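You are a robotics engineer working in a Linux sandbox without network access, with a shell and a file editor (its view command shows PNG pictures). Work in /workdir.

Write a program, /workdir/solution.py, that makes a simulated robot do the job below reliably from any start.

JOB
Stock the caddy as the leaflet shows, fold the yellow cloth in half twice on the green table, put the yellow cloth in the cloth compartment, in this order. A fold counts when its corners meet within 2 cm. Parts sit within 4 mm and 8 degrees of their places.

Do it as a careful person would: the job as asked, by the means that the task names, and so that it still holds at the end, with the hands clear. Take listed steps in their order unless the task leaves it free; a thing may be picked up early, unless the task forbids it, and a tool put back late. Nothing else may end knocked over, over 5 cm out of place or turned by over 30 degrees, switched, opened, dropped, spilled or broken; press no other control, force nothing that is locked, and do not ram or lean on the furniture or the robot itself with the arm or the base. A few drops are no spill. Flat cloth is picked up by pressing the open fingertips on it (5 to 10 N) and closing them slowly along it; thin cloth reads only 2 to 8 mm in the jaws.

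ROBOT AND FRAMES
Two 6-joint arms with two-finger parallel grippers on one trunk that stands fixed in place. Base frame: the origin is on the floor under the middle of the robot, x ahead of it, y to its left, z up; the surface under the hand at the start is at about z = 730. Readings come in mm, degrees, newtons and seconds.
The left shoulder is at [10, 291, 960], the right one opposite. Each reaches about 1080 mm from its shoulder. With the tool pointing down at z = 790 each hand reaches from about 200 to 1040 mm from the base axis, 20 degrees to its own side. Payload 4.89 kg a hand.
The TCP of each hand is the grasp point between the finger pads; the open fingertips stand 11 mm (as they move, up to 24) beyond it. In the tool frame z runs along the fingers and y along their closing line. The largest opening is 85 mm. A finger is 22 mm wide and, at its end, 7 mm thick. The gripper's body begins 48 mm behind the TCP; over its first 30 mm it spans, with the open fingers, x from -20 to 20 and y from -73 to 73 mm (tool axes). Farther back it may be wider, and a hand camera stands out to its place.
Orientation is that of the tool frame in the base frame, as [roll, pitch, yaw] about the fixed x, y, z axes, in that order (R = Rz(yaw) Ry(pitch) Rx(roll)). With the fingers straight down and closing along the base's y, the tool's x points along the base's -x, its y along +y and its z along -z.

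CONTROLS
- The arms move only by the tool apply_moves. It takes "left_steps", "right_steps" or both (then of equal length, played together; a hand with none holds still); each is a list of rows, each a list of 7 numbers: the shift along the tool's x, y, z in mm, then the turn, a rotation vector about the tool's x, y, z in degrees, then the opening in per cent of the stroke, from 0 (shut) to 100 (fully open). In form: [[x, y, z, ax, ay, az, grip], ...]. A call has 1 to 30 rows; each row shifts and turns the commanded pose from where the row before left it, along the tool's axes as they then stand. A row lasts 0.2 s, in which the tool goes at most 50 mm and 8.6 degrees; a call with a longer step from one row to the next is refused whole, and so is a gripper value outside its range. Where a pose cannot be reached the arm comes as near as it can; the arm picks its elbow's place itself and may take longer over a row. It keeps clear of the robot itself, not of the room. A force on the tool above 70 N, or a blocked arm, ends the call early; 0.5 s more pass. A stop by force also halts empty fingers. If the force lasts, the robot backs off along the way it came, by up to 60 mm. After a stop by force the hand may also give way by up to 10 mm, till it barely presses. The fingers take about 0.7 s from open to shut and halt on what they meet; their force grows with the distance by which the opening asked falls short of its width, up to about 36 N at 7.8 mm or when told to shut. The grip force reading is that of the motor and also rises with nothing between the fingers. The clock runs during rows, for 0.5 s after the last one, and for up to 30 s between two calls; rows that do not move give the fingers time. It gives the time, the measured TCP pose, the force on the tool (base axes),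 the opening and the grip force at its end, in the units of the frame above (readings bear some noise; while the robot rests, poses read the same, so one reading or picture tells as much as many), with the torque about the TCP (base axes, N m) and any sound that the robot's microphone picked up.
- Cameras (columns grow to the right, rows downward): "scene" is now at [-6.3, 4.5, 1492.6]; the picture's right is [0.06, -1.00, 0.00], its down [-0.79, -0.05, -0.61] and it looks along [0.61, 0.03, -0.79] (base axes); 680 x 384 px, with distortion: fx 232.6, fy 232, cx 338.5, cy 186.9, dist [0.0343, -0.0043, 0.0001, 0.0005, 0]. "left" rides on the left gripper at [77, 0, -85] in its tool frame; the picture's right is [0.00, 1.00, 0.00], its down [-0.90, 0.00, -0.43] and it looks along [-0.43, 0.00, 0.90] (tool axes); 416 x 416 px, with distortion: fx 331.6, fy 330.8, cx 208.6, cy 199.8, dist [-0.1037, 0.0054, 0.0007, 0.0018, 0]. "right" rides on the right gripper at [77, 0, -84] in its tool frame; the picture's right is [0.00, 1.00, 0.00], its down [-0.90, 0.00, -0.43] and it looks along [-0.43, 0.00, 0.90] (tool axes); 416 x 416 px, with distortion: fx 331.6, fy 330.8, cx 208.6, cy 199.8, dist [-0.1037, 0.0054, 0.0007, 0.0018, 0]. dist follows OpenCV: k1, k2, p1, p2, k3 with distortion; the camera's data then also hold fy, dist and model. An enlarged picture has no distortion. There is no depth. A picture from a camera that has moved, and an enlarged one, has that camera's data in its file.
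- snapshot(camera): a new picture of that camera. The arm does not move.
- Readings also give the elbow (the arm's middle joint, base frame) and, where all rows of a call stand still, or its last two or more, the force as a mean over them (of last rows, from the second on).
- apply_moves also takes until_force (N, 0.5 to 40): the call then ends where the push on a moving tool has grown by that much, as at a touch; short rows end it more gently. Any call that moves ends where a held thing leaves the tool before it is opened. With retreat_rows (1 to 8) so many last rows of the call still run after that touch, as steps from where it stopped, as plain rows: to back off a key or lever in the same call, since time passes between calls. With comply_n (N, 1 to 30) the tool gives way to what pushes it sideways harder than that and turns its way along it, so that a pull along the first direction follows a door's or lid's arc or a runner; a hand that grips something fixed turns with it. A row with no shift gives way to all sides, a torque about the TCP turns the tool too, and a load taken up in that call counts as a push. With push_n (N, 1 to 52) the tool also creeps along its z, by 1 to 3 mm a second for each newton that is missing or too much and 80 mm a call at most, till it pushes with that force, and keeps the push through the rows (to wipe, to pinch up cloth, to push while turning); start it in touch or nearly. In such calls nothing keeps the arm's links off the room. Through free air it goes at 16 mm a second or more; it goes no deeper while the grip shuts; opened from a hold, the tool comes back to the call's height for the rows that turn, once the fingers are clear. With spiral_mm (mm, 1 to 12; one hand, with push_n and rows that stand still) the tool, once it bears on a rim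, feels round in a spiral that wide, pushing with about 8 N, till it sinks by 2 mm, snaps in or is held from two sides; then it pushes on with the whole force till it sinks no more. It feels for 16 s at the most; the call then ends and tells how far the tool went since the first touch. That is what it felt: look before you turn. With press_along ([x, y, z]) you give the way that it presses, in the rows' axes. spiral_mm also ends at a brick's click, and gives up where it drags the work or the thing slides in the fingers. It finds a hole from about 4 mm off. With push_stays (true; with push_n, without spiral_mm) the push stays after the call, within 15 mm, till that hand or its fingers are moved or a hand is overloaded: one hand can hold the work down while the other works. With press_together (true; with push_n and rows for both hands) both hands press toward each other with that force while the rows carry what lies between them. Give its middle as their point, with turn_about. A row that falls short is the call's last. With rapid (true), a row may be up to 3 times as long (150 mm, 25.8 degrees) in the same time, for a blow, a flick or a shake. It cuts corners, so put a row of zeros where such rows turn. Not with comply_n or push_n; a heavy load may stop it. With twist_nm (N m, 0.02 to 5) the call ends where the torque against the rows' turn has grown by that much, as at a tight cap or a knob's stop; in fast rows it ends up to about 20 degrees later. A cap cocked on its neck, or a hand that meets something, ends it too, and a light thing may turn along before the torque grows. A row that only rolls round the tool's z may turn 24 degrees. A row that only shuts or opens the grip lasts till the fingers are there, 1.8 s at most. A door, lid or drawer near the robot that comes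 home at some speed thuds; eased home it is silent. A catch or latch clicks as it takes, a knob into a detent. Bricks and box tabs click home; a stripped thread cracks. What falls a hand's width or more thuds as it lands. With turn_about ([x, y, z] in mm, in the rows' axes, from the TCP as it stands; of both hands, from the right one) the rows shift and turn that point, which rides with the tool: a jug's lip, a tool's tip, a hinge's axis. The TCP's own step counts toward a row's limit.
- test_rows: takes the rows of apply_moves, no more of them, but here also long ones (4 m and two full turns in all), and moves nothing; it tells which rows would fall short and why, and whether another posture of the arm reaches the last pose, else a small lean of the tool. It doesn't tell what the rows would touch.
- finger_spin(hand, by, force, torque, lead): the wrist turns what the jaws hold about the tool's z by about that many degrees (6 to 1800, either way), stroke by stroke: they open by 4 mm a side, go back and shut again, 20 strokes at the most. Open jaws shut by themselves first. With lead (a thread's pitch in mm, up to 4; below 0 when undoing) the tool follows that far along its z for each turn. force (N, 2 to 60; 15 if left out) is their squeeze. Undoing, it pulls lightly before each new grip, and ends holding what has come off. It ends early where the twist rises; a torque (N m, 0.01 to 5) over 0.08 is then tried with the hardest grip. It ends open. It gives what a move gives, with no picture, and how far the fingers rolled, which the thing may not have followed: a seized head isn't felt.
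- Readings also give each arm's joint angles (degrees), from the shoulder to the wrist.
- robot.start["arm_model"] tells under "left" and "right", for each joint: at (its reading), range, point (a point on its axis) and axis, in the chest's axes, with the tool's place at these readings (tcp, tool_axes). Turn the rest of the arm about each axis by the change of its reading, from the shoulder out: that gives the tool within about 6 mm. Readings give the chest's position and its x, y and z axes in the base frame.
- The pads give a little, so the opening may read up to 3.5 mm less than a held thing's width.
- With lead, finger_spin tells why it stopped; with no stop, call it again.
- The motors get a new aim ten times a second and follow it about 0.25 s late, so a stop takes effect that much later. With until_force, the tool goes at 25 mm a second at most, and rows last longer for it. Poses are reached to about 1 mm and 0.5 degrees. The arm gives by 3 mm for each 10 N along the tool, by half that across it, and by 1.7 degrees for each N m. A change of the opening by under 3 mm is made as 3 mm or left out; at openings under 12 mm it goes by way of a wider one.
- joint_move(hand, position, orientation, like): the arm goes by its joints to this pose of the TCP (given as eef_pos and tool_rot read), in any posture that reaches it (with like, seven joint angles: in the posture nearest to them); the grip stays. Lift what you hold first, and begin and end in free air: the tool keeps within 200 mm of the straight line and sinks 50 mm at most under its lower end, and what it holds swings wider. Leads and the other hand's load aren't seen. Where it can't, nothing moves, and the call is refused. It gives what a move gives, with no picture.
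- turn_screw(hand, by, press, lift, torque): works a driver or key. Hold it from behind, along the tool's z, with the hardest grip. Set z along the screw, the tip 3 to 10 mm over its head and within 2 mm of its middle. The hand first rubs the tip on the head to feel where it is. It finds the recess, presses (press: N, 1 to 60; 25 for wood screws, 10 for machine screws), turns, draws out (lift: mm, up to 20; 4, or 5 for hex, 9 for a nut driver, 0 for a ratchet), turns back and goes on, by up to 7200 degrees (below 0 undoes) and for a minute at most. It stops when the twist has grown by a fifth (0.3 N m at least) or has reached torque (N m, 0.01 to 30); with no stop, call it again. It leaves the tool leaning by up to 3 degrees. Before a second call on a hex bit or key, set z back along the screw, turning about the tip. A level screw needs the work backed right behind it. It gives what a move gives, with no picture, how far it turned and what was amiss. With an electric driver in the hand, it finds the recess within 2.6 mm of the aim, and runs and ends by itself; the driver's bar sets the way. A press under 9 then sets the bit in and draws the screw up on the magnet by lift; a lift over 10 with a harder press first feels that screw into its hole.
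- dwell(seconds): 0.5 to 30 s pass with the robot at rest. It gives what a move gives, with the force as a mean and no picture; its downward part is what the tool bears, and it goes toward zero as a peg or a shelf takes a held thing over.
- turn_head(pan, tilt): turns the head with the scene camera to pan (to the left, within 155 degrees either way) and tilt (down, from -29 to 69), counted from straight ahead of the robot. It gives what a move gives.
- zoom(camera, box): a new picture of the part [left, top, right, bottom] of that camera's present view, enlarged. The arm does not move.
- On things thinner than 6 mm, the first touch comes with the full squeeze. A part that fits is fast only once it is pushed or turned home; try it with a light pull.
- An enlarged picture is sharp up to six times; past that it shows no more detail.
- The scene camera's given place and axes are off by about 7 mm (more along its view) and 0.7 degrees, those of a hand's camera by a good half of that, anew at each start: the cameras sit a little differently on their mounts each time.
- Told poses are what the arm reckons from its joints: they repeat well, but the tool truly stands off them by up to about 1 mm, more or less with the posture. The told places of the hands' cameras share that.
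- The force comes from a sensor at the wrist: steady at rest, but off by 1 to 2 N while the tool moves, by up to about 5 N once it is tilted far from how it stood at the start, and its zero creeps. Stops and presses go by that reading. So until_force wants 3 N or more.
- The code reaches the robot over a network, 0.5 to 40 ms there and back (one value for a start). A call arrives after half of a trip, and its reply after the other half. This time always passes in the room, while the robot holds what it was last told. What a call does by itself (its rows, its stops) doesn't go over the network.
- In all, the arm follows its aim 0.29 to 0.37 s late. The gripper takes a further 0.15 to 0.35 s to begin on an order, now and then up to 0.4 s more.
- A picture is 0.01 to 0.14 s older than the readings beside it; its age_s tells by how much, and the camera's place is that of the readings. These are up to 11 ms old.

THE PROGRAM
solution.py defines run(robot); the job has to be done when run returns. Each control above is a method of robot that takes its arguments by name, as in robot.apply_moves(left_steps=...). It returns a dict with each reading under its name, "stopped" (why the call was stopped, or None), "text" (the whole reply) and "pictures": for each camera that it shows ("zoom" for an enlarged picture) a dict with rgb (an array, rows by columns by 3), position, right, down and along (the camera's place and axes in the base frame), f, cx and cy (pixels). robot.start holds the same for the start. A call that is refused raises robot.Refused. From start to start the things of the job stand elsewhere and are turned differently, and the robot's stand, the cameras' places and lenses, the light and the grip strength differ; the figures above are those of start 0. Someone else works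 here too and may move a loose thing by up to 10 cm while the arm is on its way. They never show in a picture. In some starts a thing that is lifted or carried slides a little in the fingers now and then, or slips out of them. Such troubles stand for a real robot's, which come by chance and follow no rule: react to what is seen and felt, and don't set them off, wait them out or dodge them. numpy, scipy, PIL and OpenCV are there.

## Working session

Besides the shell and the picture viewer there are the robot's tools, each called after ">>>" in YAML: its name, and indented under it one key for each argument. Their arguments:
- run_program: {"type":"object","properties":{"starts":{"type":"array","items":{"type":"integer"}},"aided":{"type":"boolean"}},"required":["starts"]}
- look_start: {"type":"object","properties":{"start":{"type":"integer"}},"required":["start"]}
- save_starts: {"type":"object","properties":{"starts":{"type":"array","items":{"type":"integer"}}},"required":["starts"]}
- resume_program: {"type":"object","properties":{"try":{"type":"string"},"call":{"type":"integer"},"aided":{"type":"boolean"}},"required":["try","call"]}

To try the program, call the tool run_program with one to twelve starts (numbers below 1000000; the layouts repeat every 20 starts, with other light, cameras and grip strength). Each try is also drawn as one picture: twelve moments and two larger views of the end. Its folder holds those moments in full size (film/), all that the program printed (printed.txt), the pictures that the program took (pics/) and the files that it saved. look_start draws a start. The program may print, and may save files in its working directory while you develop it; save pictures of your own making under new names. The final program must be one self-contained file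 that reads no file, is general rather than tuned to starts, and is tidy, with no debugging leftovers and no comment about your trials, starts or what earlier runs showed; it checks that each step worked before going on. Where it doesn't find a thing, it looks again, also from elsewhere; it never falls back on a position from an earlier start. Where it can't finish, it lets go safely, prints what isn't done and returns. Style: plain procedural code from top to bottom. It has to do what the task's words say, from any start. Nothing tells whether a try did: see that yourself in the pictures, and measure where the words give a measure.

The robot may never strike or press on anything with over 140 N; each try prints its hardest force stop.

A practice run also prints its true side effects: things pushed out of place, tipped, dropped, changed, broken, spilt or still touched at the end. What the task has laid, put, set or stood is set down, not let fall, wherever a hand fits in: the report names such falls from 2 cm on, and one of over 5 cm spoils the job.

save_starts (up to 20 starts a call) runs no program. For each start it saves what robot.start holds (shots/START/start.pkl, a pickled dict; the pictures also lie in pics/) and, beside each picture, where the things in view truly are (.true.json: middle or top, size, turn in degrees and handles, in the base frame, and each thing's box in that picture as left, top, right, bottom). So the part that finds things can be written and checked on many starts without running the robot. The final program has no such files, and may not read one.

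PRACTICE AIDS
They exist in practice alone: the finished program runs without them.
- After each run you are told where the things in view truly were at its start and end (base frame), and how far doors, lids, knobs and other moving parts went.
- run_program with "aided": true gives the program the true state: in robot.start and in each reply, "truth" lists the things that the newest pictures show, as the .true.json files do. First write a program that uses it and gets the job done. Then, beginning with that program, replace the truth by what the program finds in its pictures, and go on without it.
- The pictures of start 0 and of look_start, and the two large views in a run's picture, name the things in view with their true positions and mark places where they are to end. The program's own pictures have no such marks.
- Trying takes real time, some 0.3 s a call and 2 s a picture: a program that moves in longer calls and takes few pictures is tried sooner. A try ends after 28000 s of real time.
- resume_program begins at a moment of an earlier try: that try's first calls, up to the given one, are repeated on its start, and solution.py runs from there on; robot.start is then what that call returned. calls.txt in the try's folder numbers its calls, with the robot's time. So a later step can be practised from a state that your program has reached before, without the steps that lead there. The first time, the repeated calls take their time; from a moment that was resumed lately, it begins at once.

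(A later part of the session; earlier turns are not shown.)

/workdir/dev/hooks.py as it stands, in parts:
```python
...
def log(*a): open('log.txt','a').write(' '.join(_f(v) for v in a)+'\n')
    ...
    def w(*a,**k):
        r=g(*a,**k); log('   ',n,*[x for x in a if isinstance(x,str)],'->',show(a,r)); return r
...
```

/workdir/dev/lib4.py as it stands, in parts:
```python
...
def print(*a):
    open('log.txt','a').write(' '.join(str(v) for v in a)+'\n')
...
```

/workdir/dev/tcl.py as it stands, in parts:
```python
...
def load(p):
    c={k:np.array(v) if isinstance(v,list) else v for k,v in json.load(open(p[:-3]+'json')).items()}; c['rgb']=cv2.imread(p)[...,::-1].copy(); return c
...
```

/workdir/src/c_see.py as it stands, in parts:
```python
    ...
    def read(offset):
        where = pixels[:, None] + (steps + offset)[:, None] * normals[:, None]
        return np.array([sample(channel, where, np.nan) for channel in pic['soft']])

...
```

View /workdir/pics/m.png

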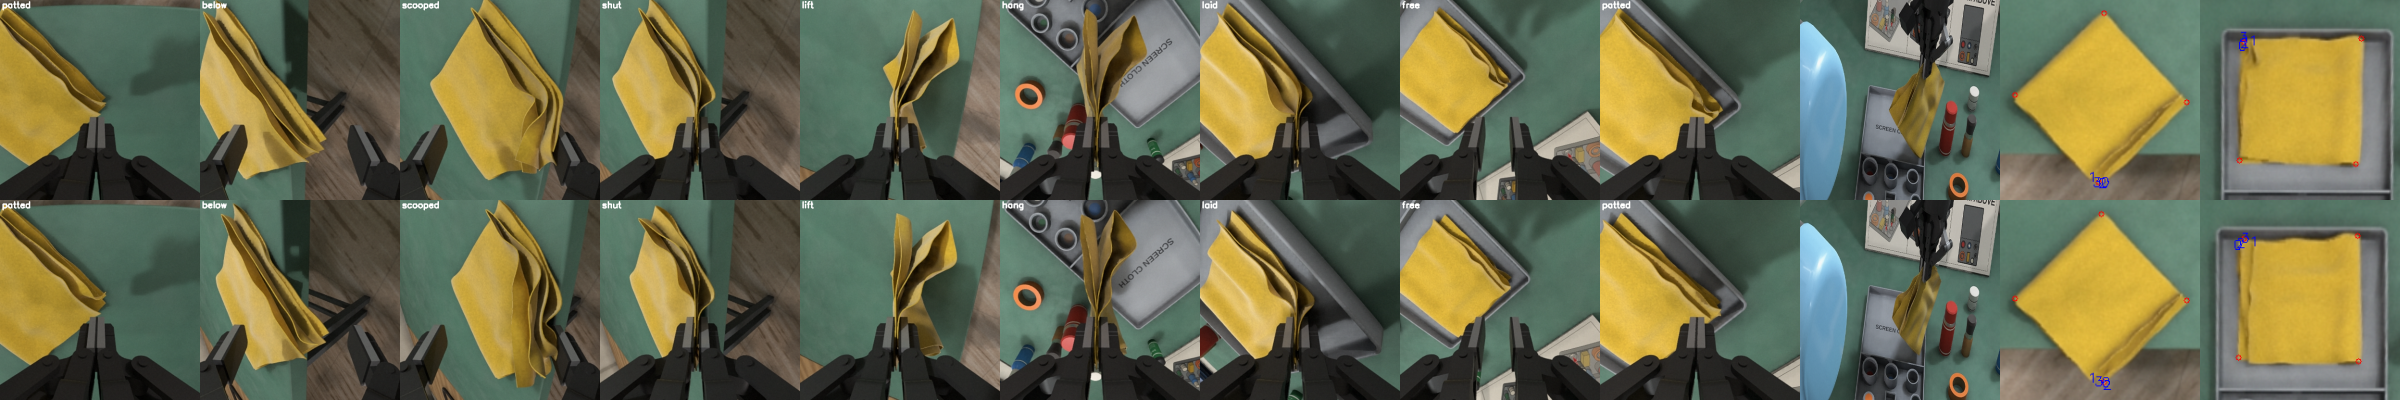

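```bash
cd /workdir; python3 - <<'E'
import re
s=open('dev/f_cloth_025.py').read(); t=open('src/f_cloth.py').read()
def fs(s): return {m.group(1):m.group(0) for m in re.finditer(r'^def (\w+)\(.*?(?=^def |^# ---|\Z)',s,re.S|re.M)}
a,b=fs(s),fs(t)
for k in a:
    if k not in b or (k in('spread','stretch_edge','best_edge','lies_flat') and a[k]!=b[k]): print(a[k])
E
cat sum.sh; cat pick.py
```

```text
def flaw(cloth, point):
    """How much the outline at a point differs from a flat corner's. Under 1 is as good as flat."""
    return max(abs(wedge(cloth, point, 16)[1] - 104) / 22, abs(wedge(cloth, point, 40)[1] - 95) / 14)



def pinch_lean(hand, spot, yaw, opening):
    """The least lean with which a hand can press both fingertips on a spot, or None."""
    points = hand_points(opening)
    for lean in (0, 12, -12, 22, -22, 32, -32):
        poses = [fingertips_at(spot, z, down(yaw, lean), opening) for z in (0, 60)]
        if all(reachable(hand, *pose) and clearance(pose[0] + points @ pose[1].T) > 6 for pose in poses):
            return lean
    return None



def hover(grips, opening):
    """Bring the fingertips just over their spots. grips gives each hand's spot, its rotation and a shift."""
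    ways = {}
    for hand, (spot, R, _) in grips.items():
        above = stretched_to(hand, spot, 140, R)
        ways[hand] = [route(hand, S['aim'][hand], above)[0], (*above, opening)]
        ways[hand] += [fingertips_at(spot, z, R, opening) for z in (60, 20)]
    return move(ways, wait=1)



def best_edge(cloth, used):
    """The plan for the two tips that are most likely neighbouring corners of the cloth, or None."""
    points = tips(cloth)
    blunt = [bluntness(cloth, point) for point in points]
    apex = np.argmin([norm(point - used[0]) for point in points]) if len(used) == 1 else None
    best = (8 if len(used) == 1 or openness(cloth) > 0.48 else 3, None)
    for i, j in ((i, j) for i, a in enumerate(points) for j, b in enumerate(points) if 180 < norm(a - b) < 335):
        length = norm(points[i] - points[j])
        across = (cloth[0] - points[i]) @ way(heading(points[j] - points[i]) + 90)
        overhang = -(across * np.sign(across.mean())).min()
        cost = blunt[i] + blunt[j] + max(0, 262 - length) / 30 + max(0, length - 280) / 25 + max(0, overhang - 10) / 12
        if apex is None:
            cost += (0, 0.5, 3)[sum(any(norm(points[k] - spot) < 60 for spot in used) for k in (i, j))]
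        elif apex in (i, j):
            cost += 2 * (length > max(290, np.hypot(*(cloth[0] - points[apex]).T).max() - 10)) - blunt[apex]
        else:
            cost += 3
        plan = cost < best[0] and plan_edge(cloth, (points[i], points[j]))
        if plan and cost + plan[0] < best[0]:
            best = (cost + plan[0], plan[1:])
    return best[1]



def stretch_edge(grips, yaws, direction, neat):
    """Hang the cloth from an edge, draw that taut and lay the cloth down. Gives the places where it was held."""
    left, right = (grips[hand][0] + grips[hand][2] for hand in HANDS)
    span, centre, angle = norm(left - right), (left + right) / 2, heading(left - right)
    start, end = lay_ends(direction)
    ahead, length = np.array([direction, 0.0]), 215 if neat else 250
    lift = [holding_at(yaws, span - 3, centre + share * (start - centre), z, angle + share * (90 - angle))
            for share, z in ((0, 110), (0.5, 230), (1, length + 25))]
    if not (pinch(grips, 44) if neat else pinch(grips, 38, pace=40)) or not carry_cloth(lift, wait=1):
        let_go(HANDS)
        return []
    move({hand: [(shifted(hand, [0, SIDE[hand] * max(8, 160 - span / 2), 0]),)] for hand in HANDS}, step=4, until_force=3)
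    left, right = (p + R[:, 2] * finger_length(0) for p, R in map(measured, HANDS))
    span = norm(left - right) - 4
    path = [(start + 28 * ahead, length - 8), (start + 85 * ahead, length - 45)]
    path += [(end - 35 * ahead, 36), (end - 20 * ahead, 32)] if neat else [(end - 30 * ahead, 22), (end, 8)]
    if carry_cloth([holding_at(yaws, span, spot, z) for spot, z in path], step=30) and neat:
        spots = {hand: end - 34 * ahead + [0, SIDE[hand] * span / 2] for hand in HANDS}
        leans = {hand: pinch_lean(hand, spots[hand] + 30 * ahead, yaws[hand] + 90, 66) or 0 for hand in HANDS}
        move({hand: [fingertips_at(spots[hand], 6, down(yaws[hand] + 90, leans[hand])), (None, None, 13)] for hand in HANDS},
             step=12, wait=1)
        press(spots, 4)
        slide_fingers({hand: 44 * ahead for hand in HANDS}, 13, 66, 80)
    else:
        let_go(HANDS)
    return [end + [10 * direction, SIDE[hand] * 135] for hand in HANDS]



def iron(cloth, corner):
    """Wipe a corner flat: one finger stays on the cloth while the other slides out over the corner."""
    inward = unit(cloth[1].mean(0) - corner)
    depth = np.clip(240 - norm(cloth[1].mean(0) - corner), 45, 60)
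    spot, options = corner + depth * inward, []
    for hand in HANDS:
        for yaw in heading(inward) + np.array([90, -90]):
            leans = [pinch_lean(hand, q, yaw, opening) for q, opening in ((spot, 0), (spot - 36 * inward, 72))]
            if None not in leans:
                options.append((max(map(abs, leans)) + 15 * (hand == 'right'), hand, yaw, max(leans, key=abs)))
    if options:
        _, hand, yaw, lean = min(options)
        if hand == 'right':
            go('left', shifted('left', [-60, 200, 0]))
        if hover({hand: (spot, down(yaw, lean), None)}, 0):
            press({hand: spot}, 6)
            slide_fingers({hand: -36 * inward}, 0, 72, 70, 8)



def flaws(cloth):
    """For each corner of a cloth that lies nearly flat: how far it is from lying right. Under 1 is flat."""
    corners = corners_of(cloth)
    short = np.maximum(0, CLOTH - 4 - sides_of(corners))
    return np.array([flaw(cloth, corner) for corner in corners]) + (short + np.roll(short, 1)) / 30



def spread(cloth):
    """Work the cloth until it lies flat, and give it as it then lies."""
    used, strokes = [], np.zeros(4)
    for attempt in range(30):
        faults = flaws(cloth)
        if openness(cloth) > 0.93 and faults.max() < 1:
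            return cloth
        worst = np.argmax(faults - strokes)
        if openness(cloth) > 0.82 and sides_of(corners_of(cloth)).min() > 222 and strokes[worst] < 2 and strokes.sum() < 5:
            iron(cloth, corners_of(cloth)[worst])
            strokes[worst] += 1
        else:
            plan = best_edge(cloth, used)
            used, strokes = stretch_edge(*plan) if plan else drag_out(cloth, used), np.zeros(4)
        cloth = look_at_cloth(work_area())
    raise RuntimeError("the yellow cloth didn't come to lie flat")



def lay_doubled(yaws, span, start, ahead, length, travel, floor=0):
    """Lay the cloth that hangs from the fingers down along a direction, and draw the fingers off its crease."""
    path = [(0, length - 3, 0), (0.28, length - 22, 0), (0.78, 38, 24), (1, 12, 40)]
    stations = [holding_at(yaws, span, start + share * travel * ahead, floor + z, 90, tipped(-ahead, lean))
                for share, z, lean in path]
    if not carry_cloth(stations, step=18, wait=1):
        return let_go(yaws)
    back = flat(ahead) * (150 - length)
    move({hand: [(shifted(hand, UP * 4), None, 14), (None,), (None,), (shifted(hand, back + UP * 24),),
                 (shifted(hand, back + UP * 120),)] for hand in yaws}, step=20)



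def first_fold(cloth):
    """Lift the flat cloth by its middle line and lay it down doubled, with the crease toward the robot."""
    corners = corners_of(cloth)
    ends = (corners[2] + corners[3]) / 2, (corners[0] + corners[1]) / 2
    centre, along = np.mean(ends, 0), unit(ends[0] - ends[1])
    angle, grips = heading(along), {}
    line = cloth[1][abs((cloth[1] - centre) @ way(angle + 90)) < 1.5] @ along - centre @ along
    for hand, reach in zip(HANDS, (line.max() - 16, line.min() + 16)):
        spot = centre + reach * along
        grips[hand] = (spot, down(angle - 180, pinch_lean(hand, spot, angle - 180, 44) or 0), (0, 0))
    yaws, span, near = {hand: -180 for hand in HANDS}, np.ptp(line) - 32, S['table'][0]
    start = np.array([np.clip(740, near + 215, near + 320), work_area()[1]])
    if pinch(grips, 44) and carry_cloth([holding_at(yaws, span, centre, 150, angle), holding_at(yaws, span, start, 140)], wait=2):
        lay_doubled(yaws, span, start, way(180), 114, 159)
    else:
        let_go(HANDS)



def second_fold(strip):
    """Lift the doubled cloth midway between its corners and lay it down with the new crease to the left."""
    corners = corners_of(strip)
    angle = heading(corners[2] - corners[1])
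    spot = (corners[1] + corners[2]) / 2 + 58 * way(angle + 90)
    yaws, start = {'left': -90}, np.array([S['table'][0] + 170, work_area()[1] - 80])
    if pinch({'left': (spot, down(angle - 90), (0, 0))}, 64, 8, 5) and \
            carry_cloth([holding_at(yaws, 0, spot, 130, angle), holding_at(yaws, 0, start, 125)], step=30, wait=2):
        lay_doubled(yaws, 0, start, way(90), 98, 143)
    else:
        let_go(['left'])



def put_away(quarter):
    """Take the folded cloth by its last crease and lay it in the compartment."""
    corners = corners_of(quarter)
    angle = heading(corners[2] + corners[3] - corners[0] - corners[1])
    crease, outward = (corners[2] + corners[3]) / 2, way(angle)
    grip = (crease - 14 * outward, tipped(-outward, 5) @ down(angle - 90), -26 * outward)
    yaws, start = {'left': -90}, in_caddy(COMPARTMENT)[:2] - [0, 88]
    lift = [holding_at(yaws, 0, crease - back * outward, z, angle) for back, z in ((55, 70), (110, 165))]
    if pinch({'left': grip}, 60, 8, 5) and carry_cloth(lift + [holding_at(yaws, 0, start, 165)], step=25, wait=2):
        lay_doubled(yaws, 0, start, way(90), 108, 130, CADDY_FLOOR)
    else:
        let_go(['left'])

#!/bin/bash
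r=$1; shift
for s in "$@"; do echo "== $s"; grep -E '^(LOOK|NOTE|FLAT|FOLD|STOW)' runs/${r}_start$s/log.txt | sed -e 's/sides //; s/open //' | cut -c1-170 | awk '/^NOTE edge/{printf "%s%s%s ",$3,substr($4,2,1),substr($5,1,1); next} /^NOTE square /{printf "SQ %s ", $3; next} /^NOTE squared/{next} /^LOOK/{printf "%s %s|", $2,$6; next} /^NOTE variant/{printf "v%s ",$3; next} {print}'; done
import sys,glob,cv2,numpy as np
run=sys.argv[1]; H=int(sys.argv[2]); C=int(sys.argv[3]); ims=[]
for a in sys.argv[4:]:
    s,ks=a.split(':')
    for k in ks.split(','):
        f=glob.glob(f'runs/{run}_start{s}/top{int(k):02d}*.png')[0]; im=cv2.imread(f)[40:420,40:420]; im=cv2.resize(im,(H,H),interpolation=cv2.INTER_AREA); cv2.putText(im,s+' '+k,(2,14),0,.55,(255,255,255),2); ims.append(im)
rows=[np.hstack(ims[i:i+C]) for i in range(0,len(ims),C)]; W=max(r.shape[1] for r in rows)
cv2.imwrite('pics/m.png',np.vstack([np.pad(r,((0,0),(0,W-r.shape[1]),(0,0))) for r in rows]))
```

```bash
cd /workdir; ./sum.sh 025 $(ls -d runs/025_* | sed 's/.*start//') 2>&1 | cut -c1-200 | head -120
```

```text
== 0
1 0.32|2 0.34|3 0.63|4 0.61|5 0.61|6 0.84|7 0.90|8 0.91|9 0.96|10 0.98|11 0.98|12 0.97|13 0.99|14 0.99|FLAT 312.6 (273 267 270 275 381 386) [0.27 0.94 0.40 0.54]
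15 0.50|FOLD1 347.2 (12 268 12 276 277 266)
16 0.28|FOLD2 372.5 (34 12 10 32 42 9)
17 0.22|STOW 392.0 (13 46 12 30 42 34) [[22.4 -8.9 1.00] [35.4 -11.9 1.00] [28.4 33.1 3.0] [27.4 21.1 1.00]]
== 1
1 0.21|2 0.40|3 0.74|4 0.74|5 0.70|6 0.66|7 0.68|8 0.65|9 0.64|10 0.63|11 0.60|12 0.60|13 0.59|14 0.59|15 0.59|16 0.52|17 0.49|18 0.46|19 0.41|20 0.80|21 0.77|22 0.70|23 0.66|24 0.65|25 0.58|26 0.56|2
1 0.22|2 0.46|3 0.52|4 0.53|5 0.88|6 0.95|7 0.97|FLAT 171.9 (272 271 268 270 384 381) [0.51 0.29 0.81 0.84]
8 0.50|FOLD1 207.7 (272 2 272 2 274 270)
9 0.23|FOLD2 234.5 (17 18 26 14 27 9)
10 0.17|STOW 253.3 (54 19 31 22 53 34) [[42.4 0.60 0.00] [16.4 47.6 0.00] [2.4 35.6 3.0] [26.4 15.6 0.00]]
== 13
1 0.20|2 0.41|3 0.39|4 0.41|5 0.41|6 0.47|7 0.28|8 0.42|9 0.41|10 0.40|11 0.58|12 0.56|13 0.56|14 0.55|15 0.76|16 0.63|17 0.62|18 0.53|19 0.49|20 0.49|21 0.51|22 0.50|23 0.51|24 0.52|25 0.44|26 0.36|2
1 0.20|2 0.42|3 0.65|4 0.64|5 0.63|6 0.82|7 0.81|8 0.81|9 0.78|10 0.84|11 0.73|12 0.61|13 0.63|14 0.61|15 0.60|16 0.54|17 0.52|18 0.50|19 0.48|20 0.49|21 0.51|22 0.55|23 0.54|24 0.55|25 0.55|26 0.51|2
1 0.27|2 0.39|3 0.40|4 0.41|5 0.61|6 0.60|7 0.82|8 0.88|9 0.96|10 0.98|FLAT 244.2 (272 272 276 273 384 389) [0.29 0.30 0.13 0.89]
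11 0.50|FOLD1 274.0 (274 4 278 4 278 274)
12 0.25|FOLD2 303.4 (25 5 9 14 22 11)
13 0.16|STOW 324.6 (15 22 33 13 22 26) [[57.8 -64.8 4.0] [53.8 -78.8 1.00] [65.8 -77.8 20.0] [54.8 -52.8 1.00]]
== 2
1 0.19|2 0.34|3 0.33|4 0.42|5 0.47|6 0.48|7 0.52|8 0.84|9 0.89|10 0.95|11 0.96|12 0.96|13 0.96|14 0.97|15 0.94|16 0.95|17 0.95|18 0.97|19 0.98|20 0.98|21 0.97|22 0.97|23 0.97|24 0.96|25 0.97|26 0.98|F
27 0.50|FOLD1 532.3 (2 272 2 275 274 273)
28 0.25|FOLD2 560.2 (10 13 11 10 15 15)
29 0.17|STOW 579.6 (21 23 28 68 42 47) [[34.3 16.6 1.00] [28.3 -3.4 1.00] [11.3 -18.4 1.00] [8.3 -46.4 1.00]]
== 3
1 0.28|2 0.46|3 0.46|4 0.50|5 0.74|6 0.75|7 0.68|8 0.69|9 0.58|10 0.54|11 0.56|12 0.57|13 0.57|14 0.60|15 0.62|16 0.56|17 0.57|18 0.58|19 0.56|20 0.56|21 0.55|22 0.56|23 0.58|24 0.58|25 0.58|26 0.57|2
1 0.22|2 0.42|3 0.42|4 0.47|5 0.47|6 0.44|7 0.66|8 0.73|9 0.73|10 0.78|11 0.84|12 0.86|13 0.86|14 0.89|15 0.88|16 0.87|17 0.89|18 0.84|19 0.85|20 0.85|21 0.87|22 0.87|23 0.90|24 0.85|25 0.76|26 0.86|2
1 0.21|2 0.39|3 0.59|4 0.57|5 0.85|6 0.93|7 0.97|FLAT 179.7 (270 271 273 272 391 376) [0.44 0.32 0.82 0.36]
8 0.50|FOLD1 210.9 (274 8 272 10 281 265)
9 0.24|FOLD2 241.6 (16 9 14 7 17 13)
10 0.21|STOW 261.4 (36 11 52 17 35 51) [[44.8 -11.2 1.00] [36.8 -46.2 2.0] [47.8 -46.2 2.0] [39.8 4.8 0.00]]
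== 7
1 0.23|2 0.29|3 0.45|4 0.46|5 0.63|6 0.61|7 0.60|8 0.64|9 0.64|10 0.63|11 0.62|12 0.69|13 0.66|14 0.63|15 0.63|16 0.60|17 0.61|18 0.63|19 0.66|20 0.59|21 0.62|22 0.62|23 0.57|24 0.58|25 0.56|26 0.54|2
1 0.23|2 0.41|3 0.64|4 0.66|5 0.85|6 0.84|7 0.90|8 0.90|9 0.94|10 0.95|11 0.95|FLAT 254.3 (271 267 267 273 382 380) [0.32 0.97 0.41 0.70]
12 0.50|FOLD1 284.8 (275 7 276 10 281 270)
13 0.25|FOLD2 310.6 (23 5 6 18 21 8)
14 0.20|STOW 330.5 (17 14 38 23 28 29) [[72.0 -54.7 1.00] [72.0 -68.7 11.0] [75.0 -81.7 6.0] [49.0 -53.7 2.0]]
```

```bash
cd /workdir; ./sum.sh 031 $(ls -d runs/031_* | sed 's/.*start//') 2>&1 | grep -v "^FOLD[2345]\|^STOW" | sed 's/|[0-9]* 0\.[0-9]*|FOLD[2-5].*//; ' | grep -v "^[0-9]* 0\.[0-9]*|\(FOLD[2-5]\|STOW\)" | cut -c1-300
```

```text
== 0
v9 1 0.32|2 0.45|1tt 3 0.43|4 0.33|1tt 5 0.32|6 0.37|1tt 7 0.52|-1rt 8 0.94|1rr 9 0.90|-1rr 10 0.96|SQ -6.2 11 0.99|1rr 12 0.92|-1rr 13 0.95|FLAT 410.9 (256 256 266 269 375 365) 5.0
14 0.51|FOLD1 453.9 (11 260 30 270 270 260)
== 1
v0 1 0.21|2 0.45|1tt 3 0.44|-1rt 4 0.82|1rr 5 0.94|-1rr 6 0.98|SQ 5.0 7 0.98|1rr 8 0.96|-1rr 9 0.96|FLAT 274.6 (261 272 271 261 381 372) 4.4
10 0.47|FOLD1 321.7 (9 272 11 275 281 267)
== 11
v2 1 0.22|2 0.42|-1tt 3 0.51|1rt 4 0.88|-1rr 5 0.90|1rr 6 0.89|-1rr 7 0.96|SQ 15.2 8 0.97|SQ -13.4 9 0.97|FLAT 264.0 (268 269 267 269 391 367) 13.5
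10 0.50|FOLD1 289.5 (32 269 29 265 291 244)
14 0.14|15 0.25|STOW True 44 403.3 (33 44 28 45 47 23) ((18 -21 3) (-13 -13 -3) (9 25 3) (-14 10 -4)) [-103.5 343.9 -0.25]
== 13
v3 1 0.20|2 0.44|-1tt 3 0.62|-1rr 4 0.84|1rr 5 0.91|-1rr 6 0.95|1rr 7 0.89|-1rr 8 0.95|1rr 9 0.88|-1rr 10 0.91|SQ 8.1 11 0.93|SQ -5.3 12 0.96|FLAT 369.9 (276 267 260 241 380 358) 7.6
13 0.50|FOLD1 412.4 (277 14 265 22 271 269)
== 16
v7 1 0.24|2 0.33|-1rt 3 0.38|4 0.35|1tr 5 0.34|6 0.41|-1tt 7 0.82|1rr 8 0.93|-1rr 9 0.94|1rr 10 0.94|-1rr 11 0.91|1rr 12 0.90|SQ 5.7 13 0.95|SQ -9.6 14 0.95|FLAT 426.9 (263 262 260 266 388 355) 12.4
15 0.49|FOLD1 468.1 (26 261 18 269 283 247)
== 17
v8 1 0.20|2 0.43|1tt 3 0.63|-1rt 4 0.94|SQ -13.4 5 0.99|FLAT 150.2 (272 273 272 267 386 381) 4.2
6 0.50|FOLD1 195.7 (275 9 271 12 282 264)
== 19
v7 1 0.27|2 0.31|1tt 3 0.44|4 0.34|-1tt 5 0.35|6 0.42|1tt 7 0.40|-1tr 8 0.95|SQ -6.8 9 0.96|SQ 7.8 10 0.98|FLAT 268.0 (255 271 266 268 393 356) -8.3
11 0.50|FOLD1 311.3 (20 270 25 267 287 250)
== 2
v11 1 0.19|2 0.33|1rt 3 0.58|-1rr 4 0.86|1rr 5 0.90|-1rr 6 0.79|-1rr 7 0.96|1rr 8 0.90|-1rr 9 0.92|1rr 10 0.91|-1rr 11 0.88|1rr 12 0.91|SQ 17.7 NOTE dev cap
== 3
v10 1 0.28|2 0.40|1tt 3 0.34|4 0.37|-1tt 5 0.65|1tt 6 0.91|-1rr 7 0.93|1rr 8 0.96|-1rr 9 0.94|1rr 10 0.88|-1rr 11 0.94|SQ 9.5 12 0.96|SQ -12.5 13 0.95|FLAT 397.9 (232 236 268 271 388 318) 16.9
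14 0.49|FOLD1 441.7 (30 253 8 275 282 246)
== 4
v0 1 0.22|2 0.49|3 0.49|-1rt 4 0.47|5 0.39|1tt 6 0.69|-1rt 7 0.94|1rr 8 0.94|-1rr 9 0.95|1rr 10 0.98|FLAT 301.1 (270 269 273 273 386 381) -3.3
11 0.50|FOLD1 344.6 (275 3 275 3 278 273)
== 6
v3 1 0.26|2 0.45|-1tt 3 0.14|4 0.20|5 0.56|-1tr 6 0.78|1rr 7 0.92|-1rr 8 0.97|SQ 5.8 9 0.97|SQ -6.9 10 0.99|FLAT 266.5 (272 269 268 276 380 388) 7.2
11 0.49|FOLD1 306.3 (8 271 13 277 276 273)
== 7
v1 1 0.23|2 0.45|3 0.44|-1tt 4 0.73|-1rr 5 0.92|1rr 6 0.99|-1rr 7 0.92|1rr 8 0.90|-1rr 9 0.90|1rr 10 0.93|-1rr 11 0.93|1rr 12 0.89|NOTE dev cap
```

```bash
cd /workdir; python3 pick.py 031 300 6 0:8,10 1:5,6 11:4,7 13:5,6 16:8,9 17:4 19:8 2:5,7 3:6,8 4:7,9 6:7,8 7:5,6 3:13 19:10
```

```text
(no output)
```

View /workdir/pics/m.png

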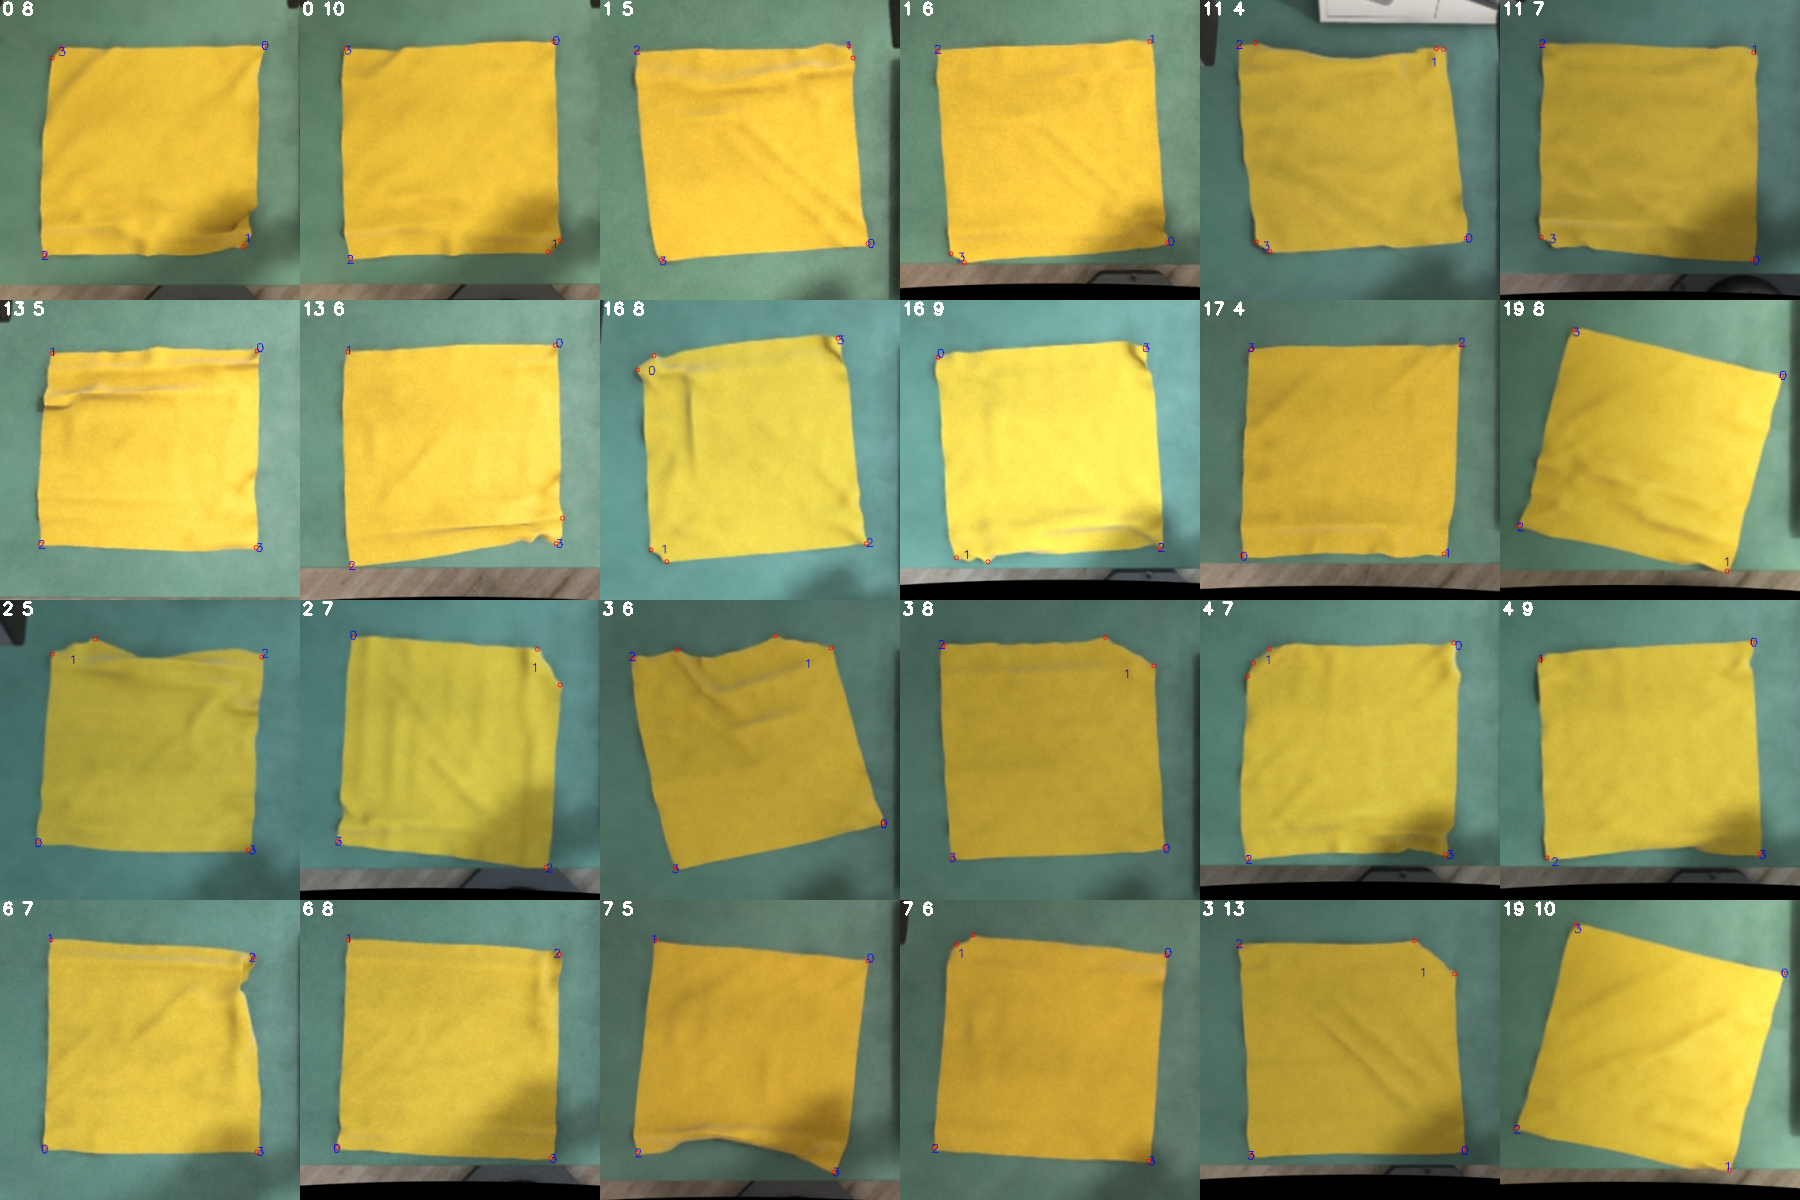

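```bash
cd /workdir; for d in runs/025_*; do echo -n "$d: "; grep -E '^(LOOK|PINCH|FLAT)' $d/log.txt | awk '/^LOOK/{printf "%s:%s ",$2,$7; next} /^PINCH/{printf "[%s] ",substr($2,1,1); next} {printf "FLAT "}' | cut -c1-330; echo; done; grep LOOK runs/025_start0/log.txt | head -3
```

```text
runs/025_start0: 1:0.32 [d] 2:0.34 [s] 3:0.63 [s] 4:0.61 [s] 5:0.61 [s] 6:0.84 7:0.90 8:0.91 9:0.96 10:0.98 11:0.98 [s] 12:0.97 13:0.99 14:0.99 FLAT [f] 15:0.50 [s] 16:0.28 [p] 17:0.22 

runs/025_start1: 1:0.21 [d] 2:0.40 [s] 3:0.74 [s] 4:0.74 [s] 5:0.70 [s] 6:0.66 [s] 7:0.68 [s] 8:0.65 [s] 9:0.64 [s] 10:0.63 [s] 11:0.60 [s] 12:0.60 [s] 13:0.59 [s] 14:0.59 [s] 15:0.59 [s] 16:0.52 [s] 17:0.49 [s] 18:0.46 [d] 19:0.41 [s] 20:0.80 [s] 21:0.77 [s] 22:0.70 [s] 23:0.66 [s] 24:0.65 [s] 25:0.58 [s] 26:0.56 [s] 27:0.59 [s] 28:0.58 [s] 29:

runs/025_start11: 1:0.22 [d] 2:0.46 [s] 3:0.52 [s] 4:0.53 [s] 5:0.88 6:0.95 7:0.97 FLAT [f] 8:0.50 [s] 9:0.23 [p] 10:0.17 

runs/025_start13: 1:0.20 [d] 2:0.41 [s] 3:0.39 [d] 4:0.41 [s] 5:0.41 [d] 6:0.47 [s] 7:0.28 [d] 8:0.42 [s] 9:0.41 [d] 10:0.40 [s] 11:0.58 [s] 12:0.56 [s] 13:0.56 [s] 14:0.55 [s] 15:0.76 [s] 16:0.63 [s] 17:0.62 [s] 18:0.53 [s] 19:0.49 [s] 20:0.49 [s] 21:0.51 [s] 22:0.50 [s] 23:0.51 [s] 24:0.52 [s] 25:0.44 [d] 26:0.36 [s] 27:0.56 [s] 28:0.67 [s] 29:

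runs/025_start17: 1:0.20 [d] 2:0.42 [s] 3:0.65 [s] 4:0.64 [s] 5:0.63 [s] 6:0.82 [s] 7:0.81 [s] 8:0.81 [s] 9:0.78 [s] 10:0.84 [s] 11:0.73 [s] 12:0.61 [s] 13:0.63 [s] 14:0.61 [s] 15:0.60 [s] 16:0.54 [s] 17:0.52 [s] 18:0.50 [s] 19:0.48 [s] 20:0.49 [s] 21:0.51 [s] 22:0.55 [s] 23:0.54 [s] 24:0.55 [s] 25:0.55 [s] 26:0.51 [s] 27:0.54 [s] 28:0.53 [s] 29:

runs/025_start18: 1:0.27 [d] 2:0.39 [s] 3:0.40 [d] 4:0.41 [s] 5:0.61 [s] 6:0.60 [s] 7:0.82 8:0.88 9:0.96 10:0.98 FLAT [f] 11:0.50 [s] 12:0.25 [p] 13:0.16 

runs/025_start2: 1:0.19 [d] 2:0.34 [s] 3:0.33 [d] 4:0.42 [s] 5:0.47 [d] 6:0.48 [s] 7:0.52 [s] 8:0.84 [s] 9:0.89 10:0.95 11:0.96 12:0.96 13:0.96 14:0.97 [s] 15:0.94 16:0.95 17:0.95 18:0.97 19:0.98 20:0.98 21:0.97 22:0.97 [s] 23:0.97 24:0.96 25:0.97 26:0.98 FLAT [f] 27:0.50 [s] 28:0.25 [p] 29:0.17 

runs/025_start3: 1:0.28 [d] 2:0.46 3:0.46 [s] 4:0.50 [s] 5:0.74 [s] 6:0.75 [s] 7:0.68 [s] 8:0.69 [s] 9:0.58 [s] 10:0.54 [s] 11:0.56 [s] 12:0.57 [s] 13:0.57 [s] 14:0.60 [s] 15:0.62 [s] 16:0.56 [s] 17:0.57 [s] 18:0.58 [s] 19:0.56 [s] 20:0.56 [s] 21:0.55 [s] 22:0.56 [s] 23:0.58 [s] 24:0.58 [s] 25:0.58 [s] 26:0.57 [s] 27:0.55 [s] 28:0.57 [s] 29:0.57

runs/025_start4: 1:0.22 [d] 2:0.42 [s] 3:0.42 [d] 4:0.47 [s] 5:0.47 [d] 6:0.44 [s] 7:0.66 [s] 8:0.73 [s] 9:0.73 [s] 10:0.78 [s] 11:0.84 12:0.86 13:0.86 14:0.89 15:0.88 16:0.87 17:0.89 [s] 18:0.84 19:0.85 20:0.85 21:0.87 22:0.87 23:0.90 [s] 24:0.85 25:0.76 [s] 26:0.86 27:0.87 28:0.87 29:0.87 30:0.87 31:0.87 32:0.89 33:0.87 [s] 34:0.83 

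runs/025_start5: 1:0.21 [d] 2:0.39 [s] 3:0.59 [s] 4:0.57 [s] 5:0.85 6:0.93 7:0.97 FLAT [f] 8:0.50 [s] 9:0.24 [p] 10:0.21 

runs/025_start7: 1:0.23 [d] 2:0.29 [s] 3:0.45 [d] 4:0.46 [s] 5:0.63 [s] 6:0.61 [s] 7:0.60 [s] 8:0.64 [s] 9:0.64 [s] 10:0.63 [s] 11:0.62 [s] 12:0.69 [s] 13:0.66 [s] 14:0.63 [s] 15:0.63 [s] 16:0.60 [s] 17:0.61 [s] 18:0.63 [s] 19:0.66 [s] 20:0.59 [s] 21:0.62 [s] 22:0.62 [s] 23:0.57 [s] 24:0.58 [s] 25:0.56 [s] 26:0.54 [s] 27:0.63 [s] 28:0.63 [s] 29:

runs/025_start9: 1:0.23 [d] 2:0.41 [s] 3:0.64 [s] 4:0.66 [s] 5:0.85 [s] 6:0.84 7:0.90 8:0.90 9:0.94 10:0.95 11:0.95 FLAT [f] 12:0.50 [s] 13:0.25 [p] 14:0.20 

LOOK 1 run t 50.6 open 0.32 sides [63.1 171.0 141.4 190.2] flaws [9.9 12.3 9.3 8.3] gaps (64 127 158 137 192 113)
LOOK 2 spread t 74.8 open 0.34 sides [18.4 350.7 118.4 292.4] flaws [11.3 9.8 5.7 7.5] gaps (244 137 208 161 363 83)
LOOK 3 spread t 99.9 open 0.63 sides [260.8 258.8 96.4 299.3] flaws [0.55 2.7 6.6 7.6] gaps (260 262 173 228 375 116)
```

```bash
cd /workdir; python3 pick.py 025 230 8 0:6,7,8,9,10,11,12,14 2:9,10,11,14,15,18,22,26 4:11,12,14,17,18,23,26,33 9:6,7,8,9,11 11:5,6,7 18:7,8,9,10 5:5,6,7
```

```text
(no output)
```

View /workdir/pics/m.png

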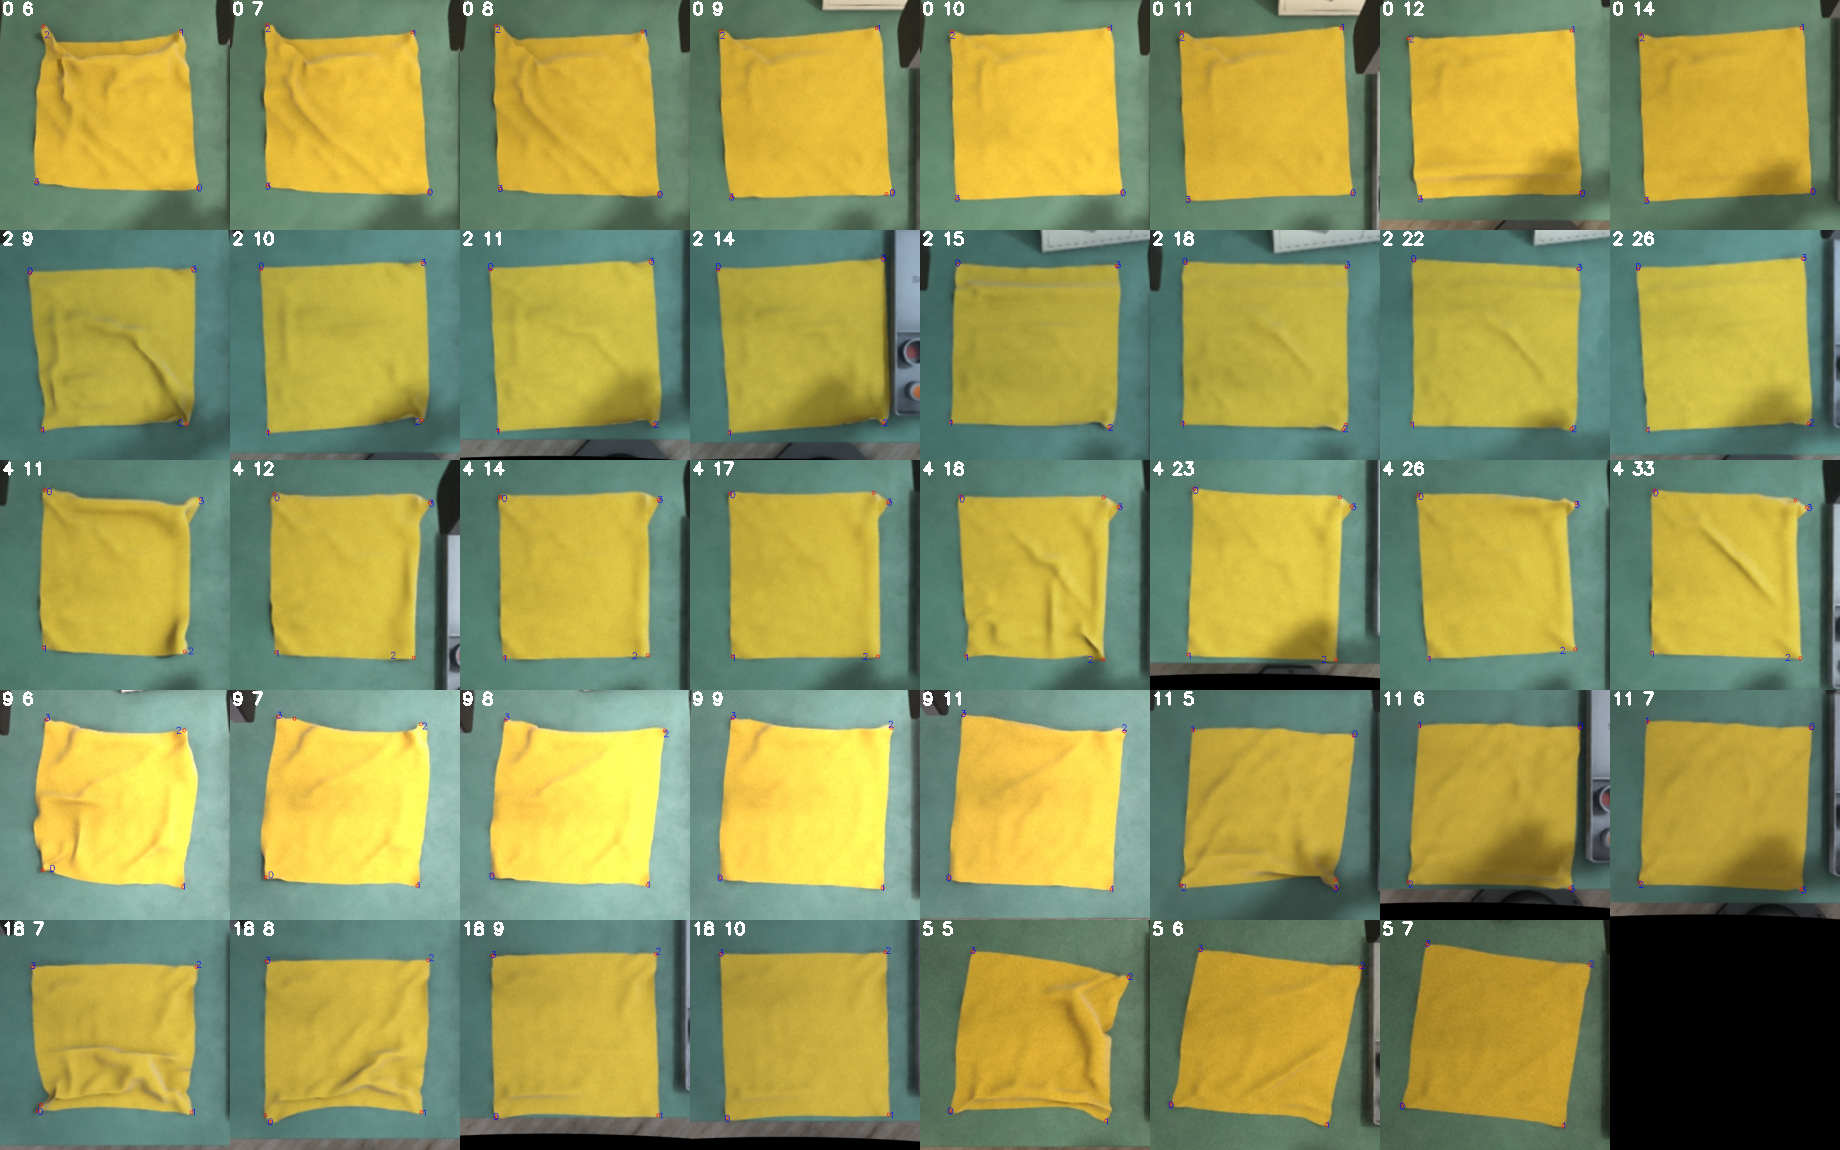

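```bash
cd /workdir; cat > /tmp/e.py <<'E'
import pickle,glob,numpy as np,cv2,sys,re
G={}; src=''.join(open(f'/workdir/src/{f}').read() for f in ('a_head.py','b_move.py','c_see.py','f_cloth.py')); exec(src,G)
for d in sorted(glob.glob('/workdir/runs/031_*')):
    L=pickle.load(open(d+'/looks.pkl','rb')); out=[]
    notes={}; k=0
    for l in open(d+'/log.txt'):
        if l.startswith('LOOK'): k=int(l.split()[1])
        if l.startswith('NOTE edge'): w=l.split(); notes[k+1]=w[2]+w[3][1]+w[4][0]
    for i,(who,o,O,*_) in enumerate(L):
        o=o.astype(float); area=cv2.contourArea(o.astype(np.float32))/274**2
        if area<0.75: continue
        C=G['corners_of']((o,None)); s=''
        for c,name in zip(C,('nr','fr','fl','nl')):
            j=np.argmin(np.hypot(*(O[:,:2]-c).T)); e=np.hypot(*(O[j,:2]-c))
            if e>12: s+=f' {name}#{j}:{e:.0f}z{O[j,2]-730:.0f}'
        out.append(f'[{i+1} {notes.get(i+1,"-")} {area:.2f}{s}]')
    print(d[-7:],' '.join(out))
E
python3 /tmp/e.py
```

```text
_start0 [8 -1rt 0.93 nr#1:19z13 fl#3:15z13] [9 1rr 0.90 nr#1:18z13 fr#0:12z1 fl#3:27z11] [10 -1rr 0.95 nr#1:12z11] [11 - 0.98 nr#1:15z11] [12 1rr 0.91 nr#1:15z11 fl#3:35z8] [13 -1rr 0.94 nl#2:17z2]
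_start1 [4 -1rt 0.81 nr#0:27z1 fr#1:30z1 nl#3:27z1] [5 1rr 0.94] [6 -1rr 0.97 nl#3:13z1] [7 - 0.98 nl#3:13z1] [8 1rr 0.95 fr#1:26z1] [9 -1rr 0.95 nl#3:13z1]
start11 [4 1rt 0.88 fr#1:18z1 nl#3:14z5] [5 -1rr 0.89 nr#0:21z1 fr#1:30z1 nl#3:17z1] [6 1rr 0.88 fr#1:15z1] [7 -1rr 0.95 nl#3:16z1] [8 - 0.96] [9 - 0.96]
start13 [4 -1rr 0.84 nr#3:26z1] [5 1rr 0.91] [6 -1rr 0.94 nr#3:12z1] [7 1rr 0.88 fr#0:14z3 fl#1:20z1] [8 -1rr 0.95] [9 1rr 0.87 fr#0:14z4] [10 -1rr 0.90 nr#3:26z1] [11 - 0.93 nr#3:23z1] [12 - 0.95 nr#3:26z1]
start16 [7 -1tt 0.82 nr#2:16z8 fr#3:26z25 fl#0:40z1 nl#1:52z1] [8 1rr 0.92 fr#3:13z14 fl#0:21z1 nl#1:22z10] [9 -1rr 0.93 nl#1:20z10] [10 1rr 0.93 nl#1:22z12] [11 -1rr 0.90 nl#1:28z10] [12 1rr 0.89 nl#1:15z17] [13 - 0.94 nl#1:15z16] [14 - 0.94]
start17 [4 -1rt 0.94] [5 - 0.98]
start19 [8 -1tr 0.94 nr#1:13z1] [9 - 0.96 nr#1:15z1] [10 - 0.97]
_start2 [4 -1rr 0.85] [5 1rr 0.89 fl#1:30z1] [6 -1rr 0.78 fl#1:48z9 nl#0:14z1] [7 -1rr 0.95 fr#1:40z1] [8 1rr 0.89 fr#1:31z1 fl#0:23z6] [9 -1rr 0.91 fr#1:33z1] [10 1rr 0.91 fr#1:35z1 nl#3:39z1] [11 -1rr 0.87 nr#2:13z3 fr#1:31z1] [12 1rr 0.90 fr#1:26z1 nl#3:14z2]
_start3 [6 1tt 0.91 fr#1:43z1] [7 -1rr 0.92 fr#1:49z1] [8 1rr 0.96 fr#1:51z1] [9 -1rr 0.94 fr#1:52z1] [10 1rr 0.87 fr#1:54z1 fl#2:13z4] [11 -1rr 0.93 fr#1:54z1] [12 - 0.95 fr#1:59z1] [13 - 0.95 fr#1:50z1]
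_start4 [7 -1rt 0.93 fl#1:29z1] [8 1rr 0.94 fl#1:18z1] [9 -1rr 0.94 nl#2:15z1] [10 1rr 0.97]
_start6 [6 -1tr 0.77 nr#3:25z1 fr#2:27z5 nl#0:41z1] [7 1rr 0.91 fr#2:17z14] [8 -1rr 0.96] [9 - 0.96] [10 - 0.98]
_start7 [5 -1rr 0.91 nr#3:24z2 nl#2:23z1] [6 1rr 0.98 fl#1:28z1] [7 -1rr 0.91] [8 1rr 0.90 fr#0:14z1] [9 -1rr 0.89] [10 1rr 0.93] [11 -1rr 0.93] [12 1rr 0.89]
```

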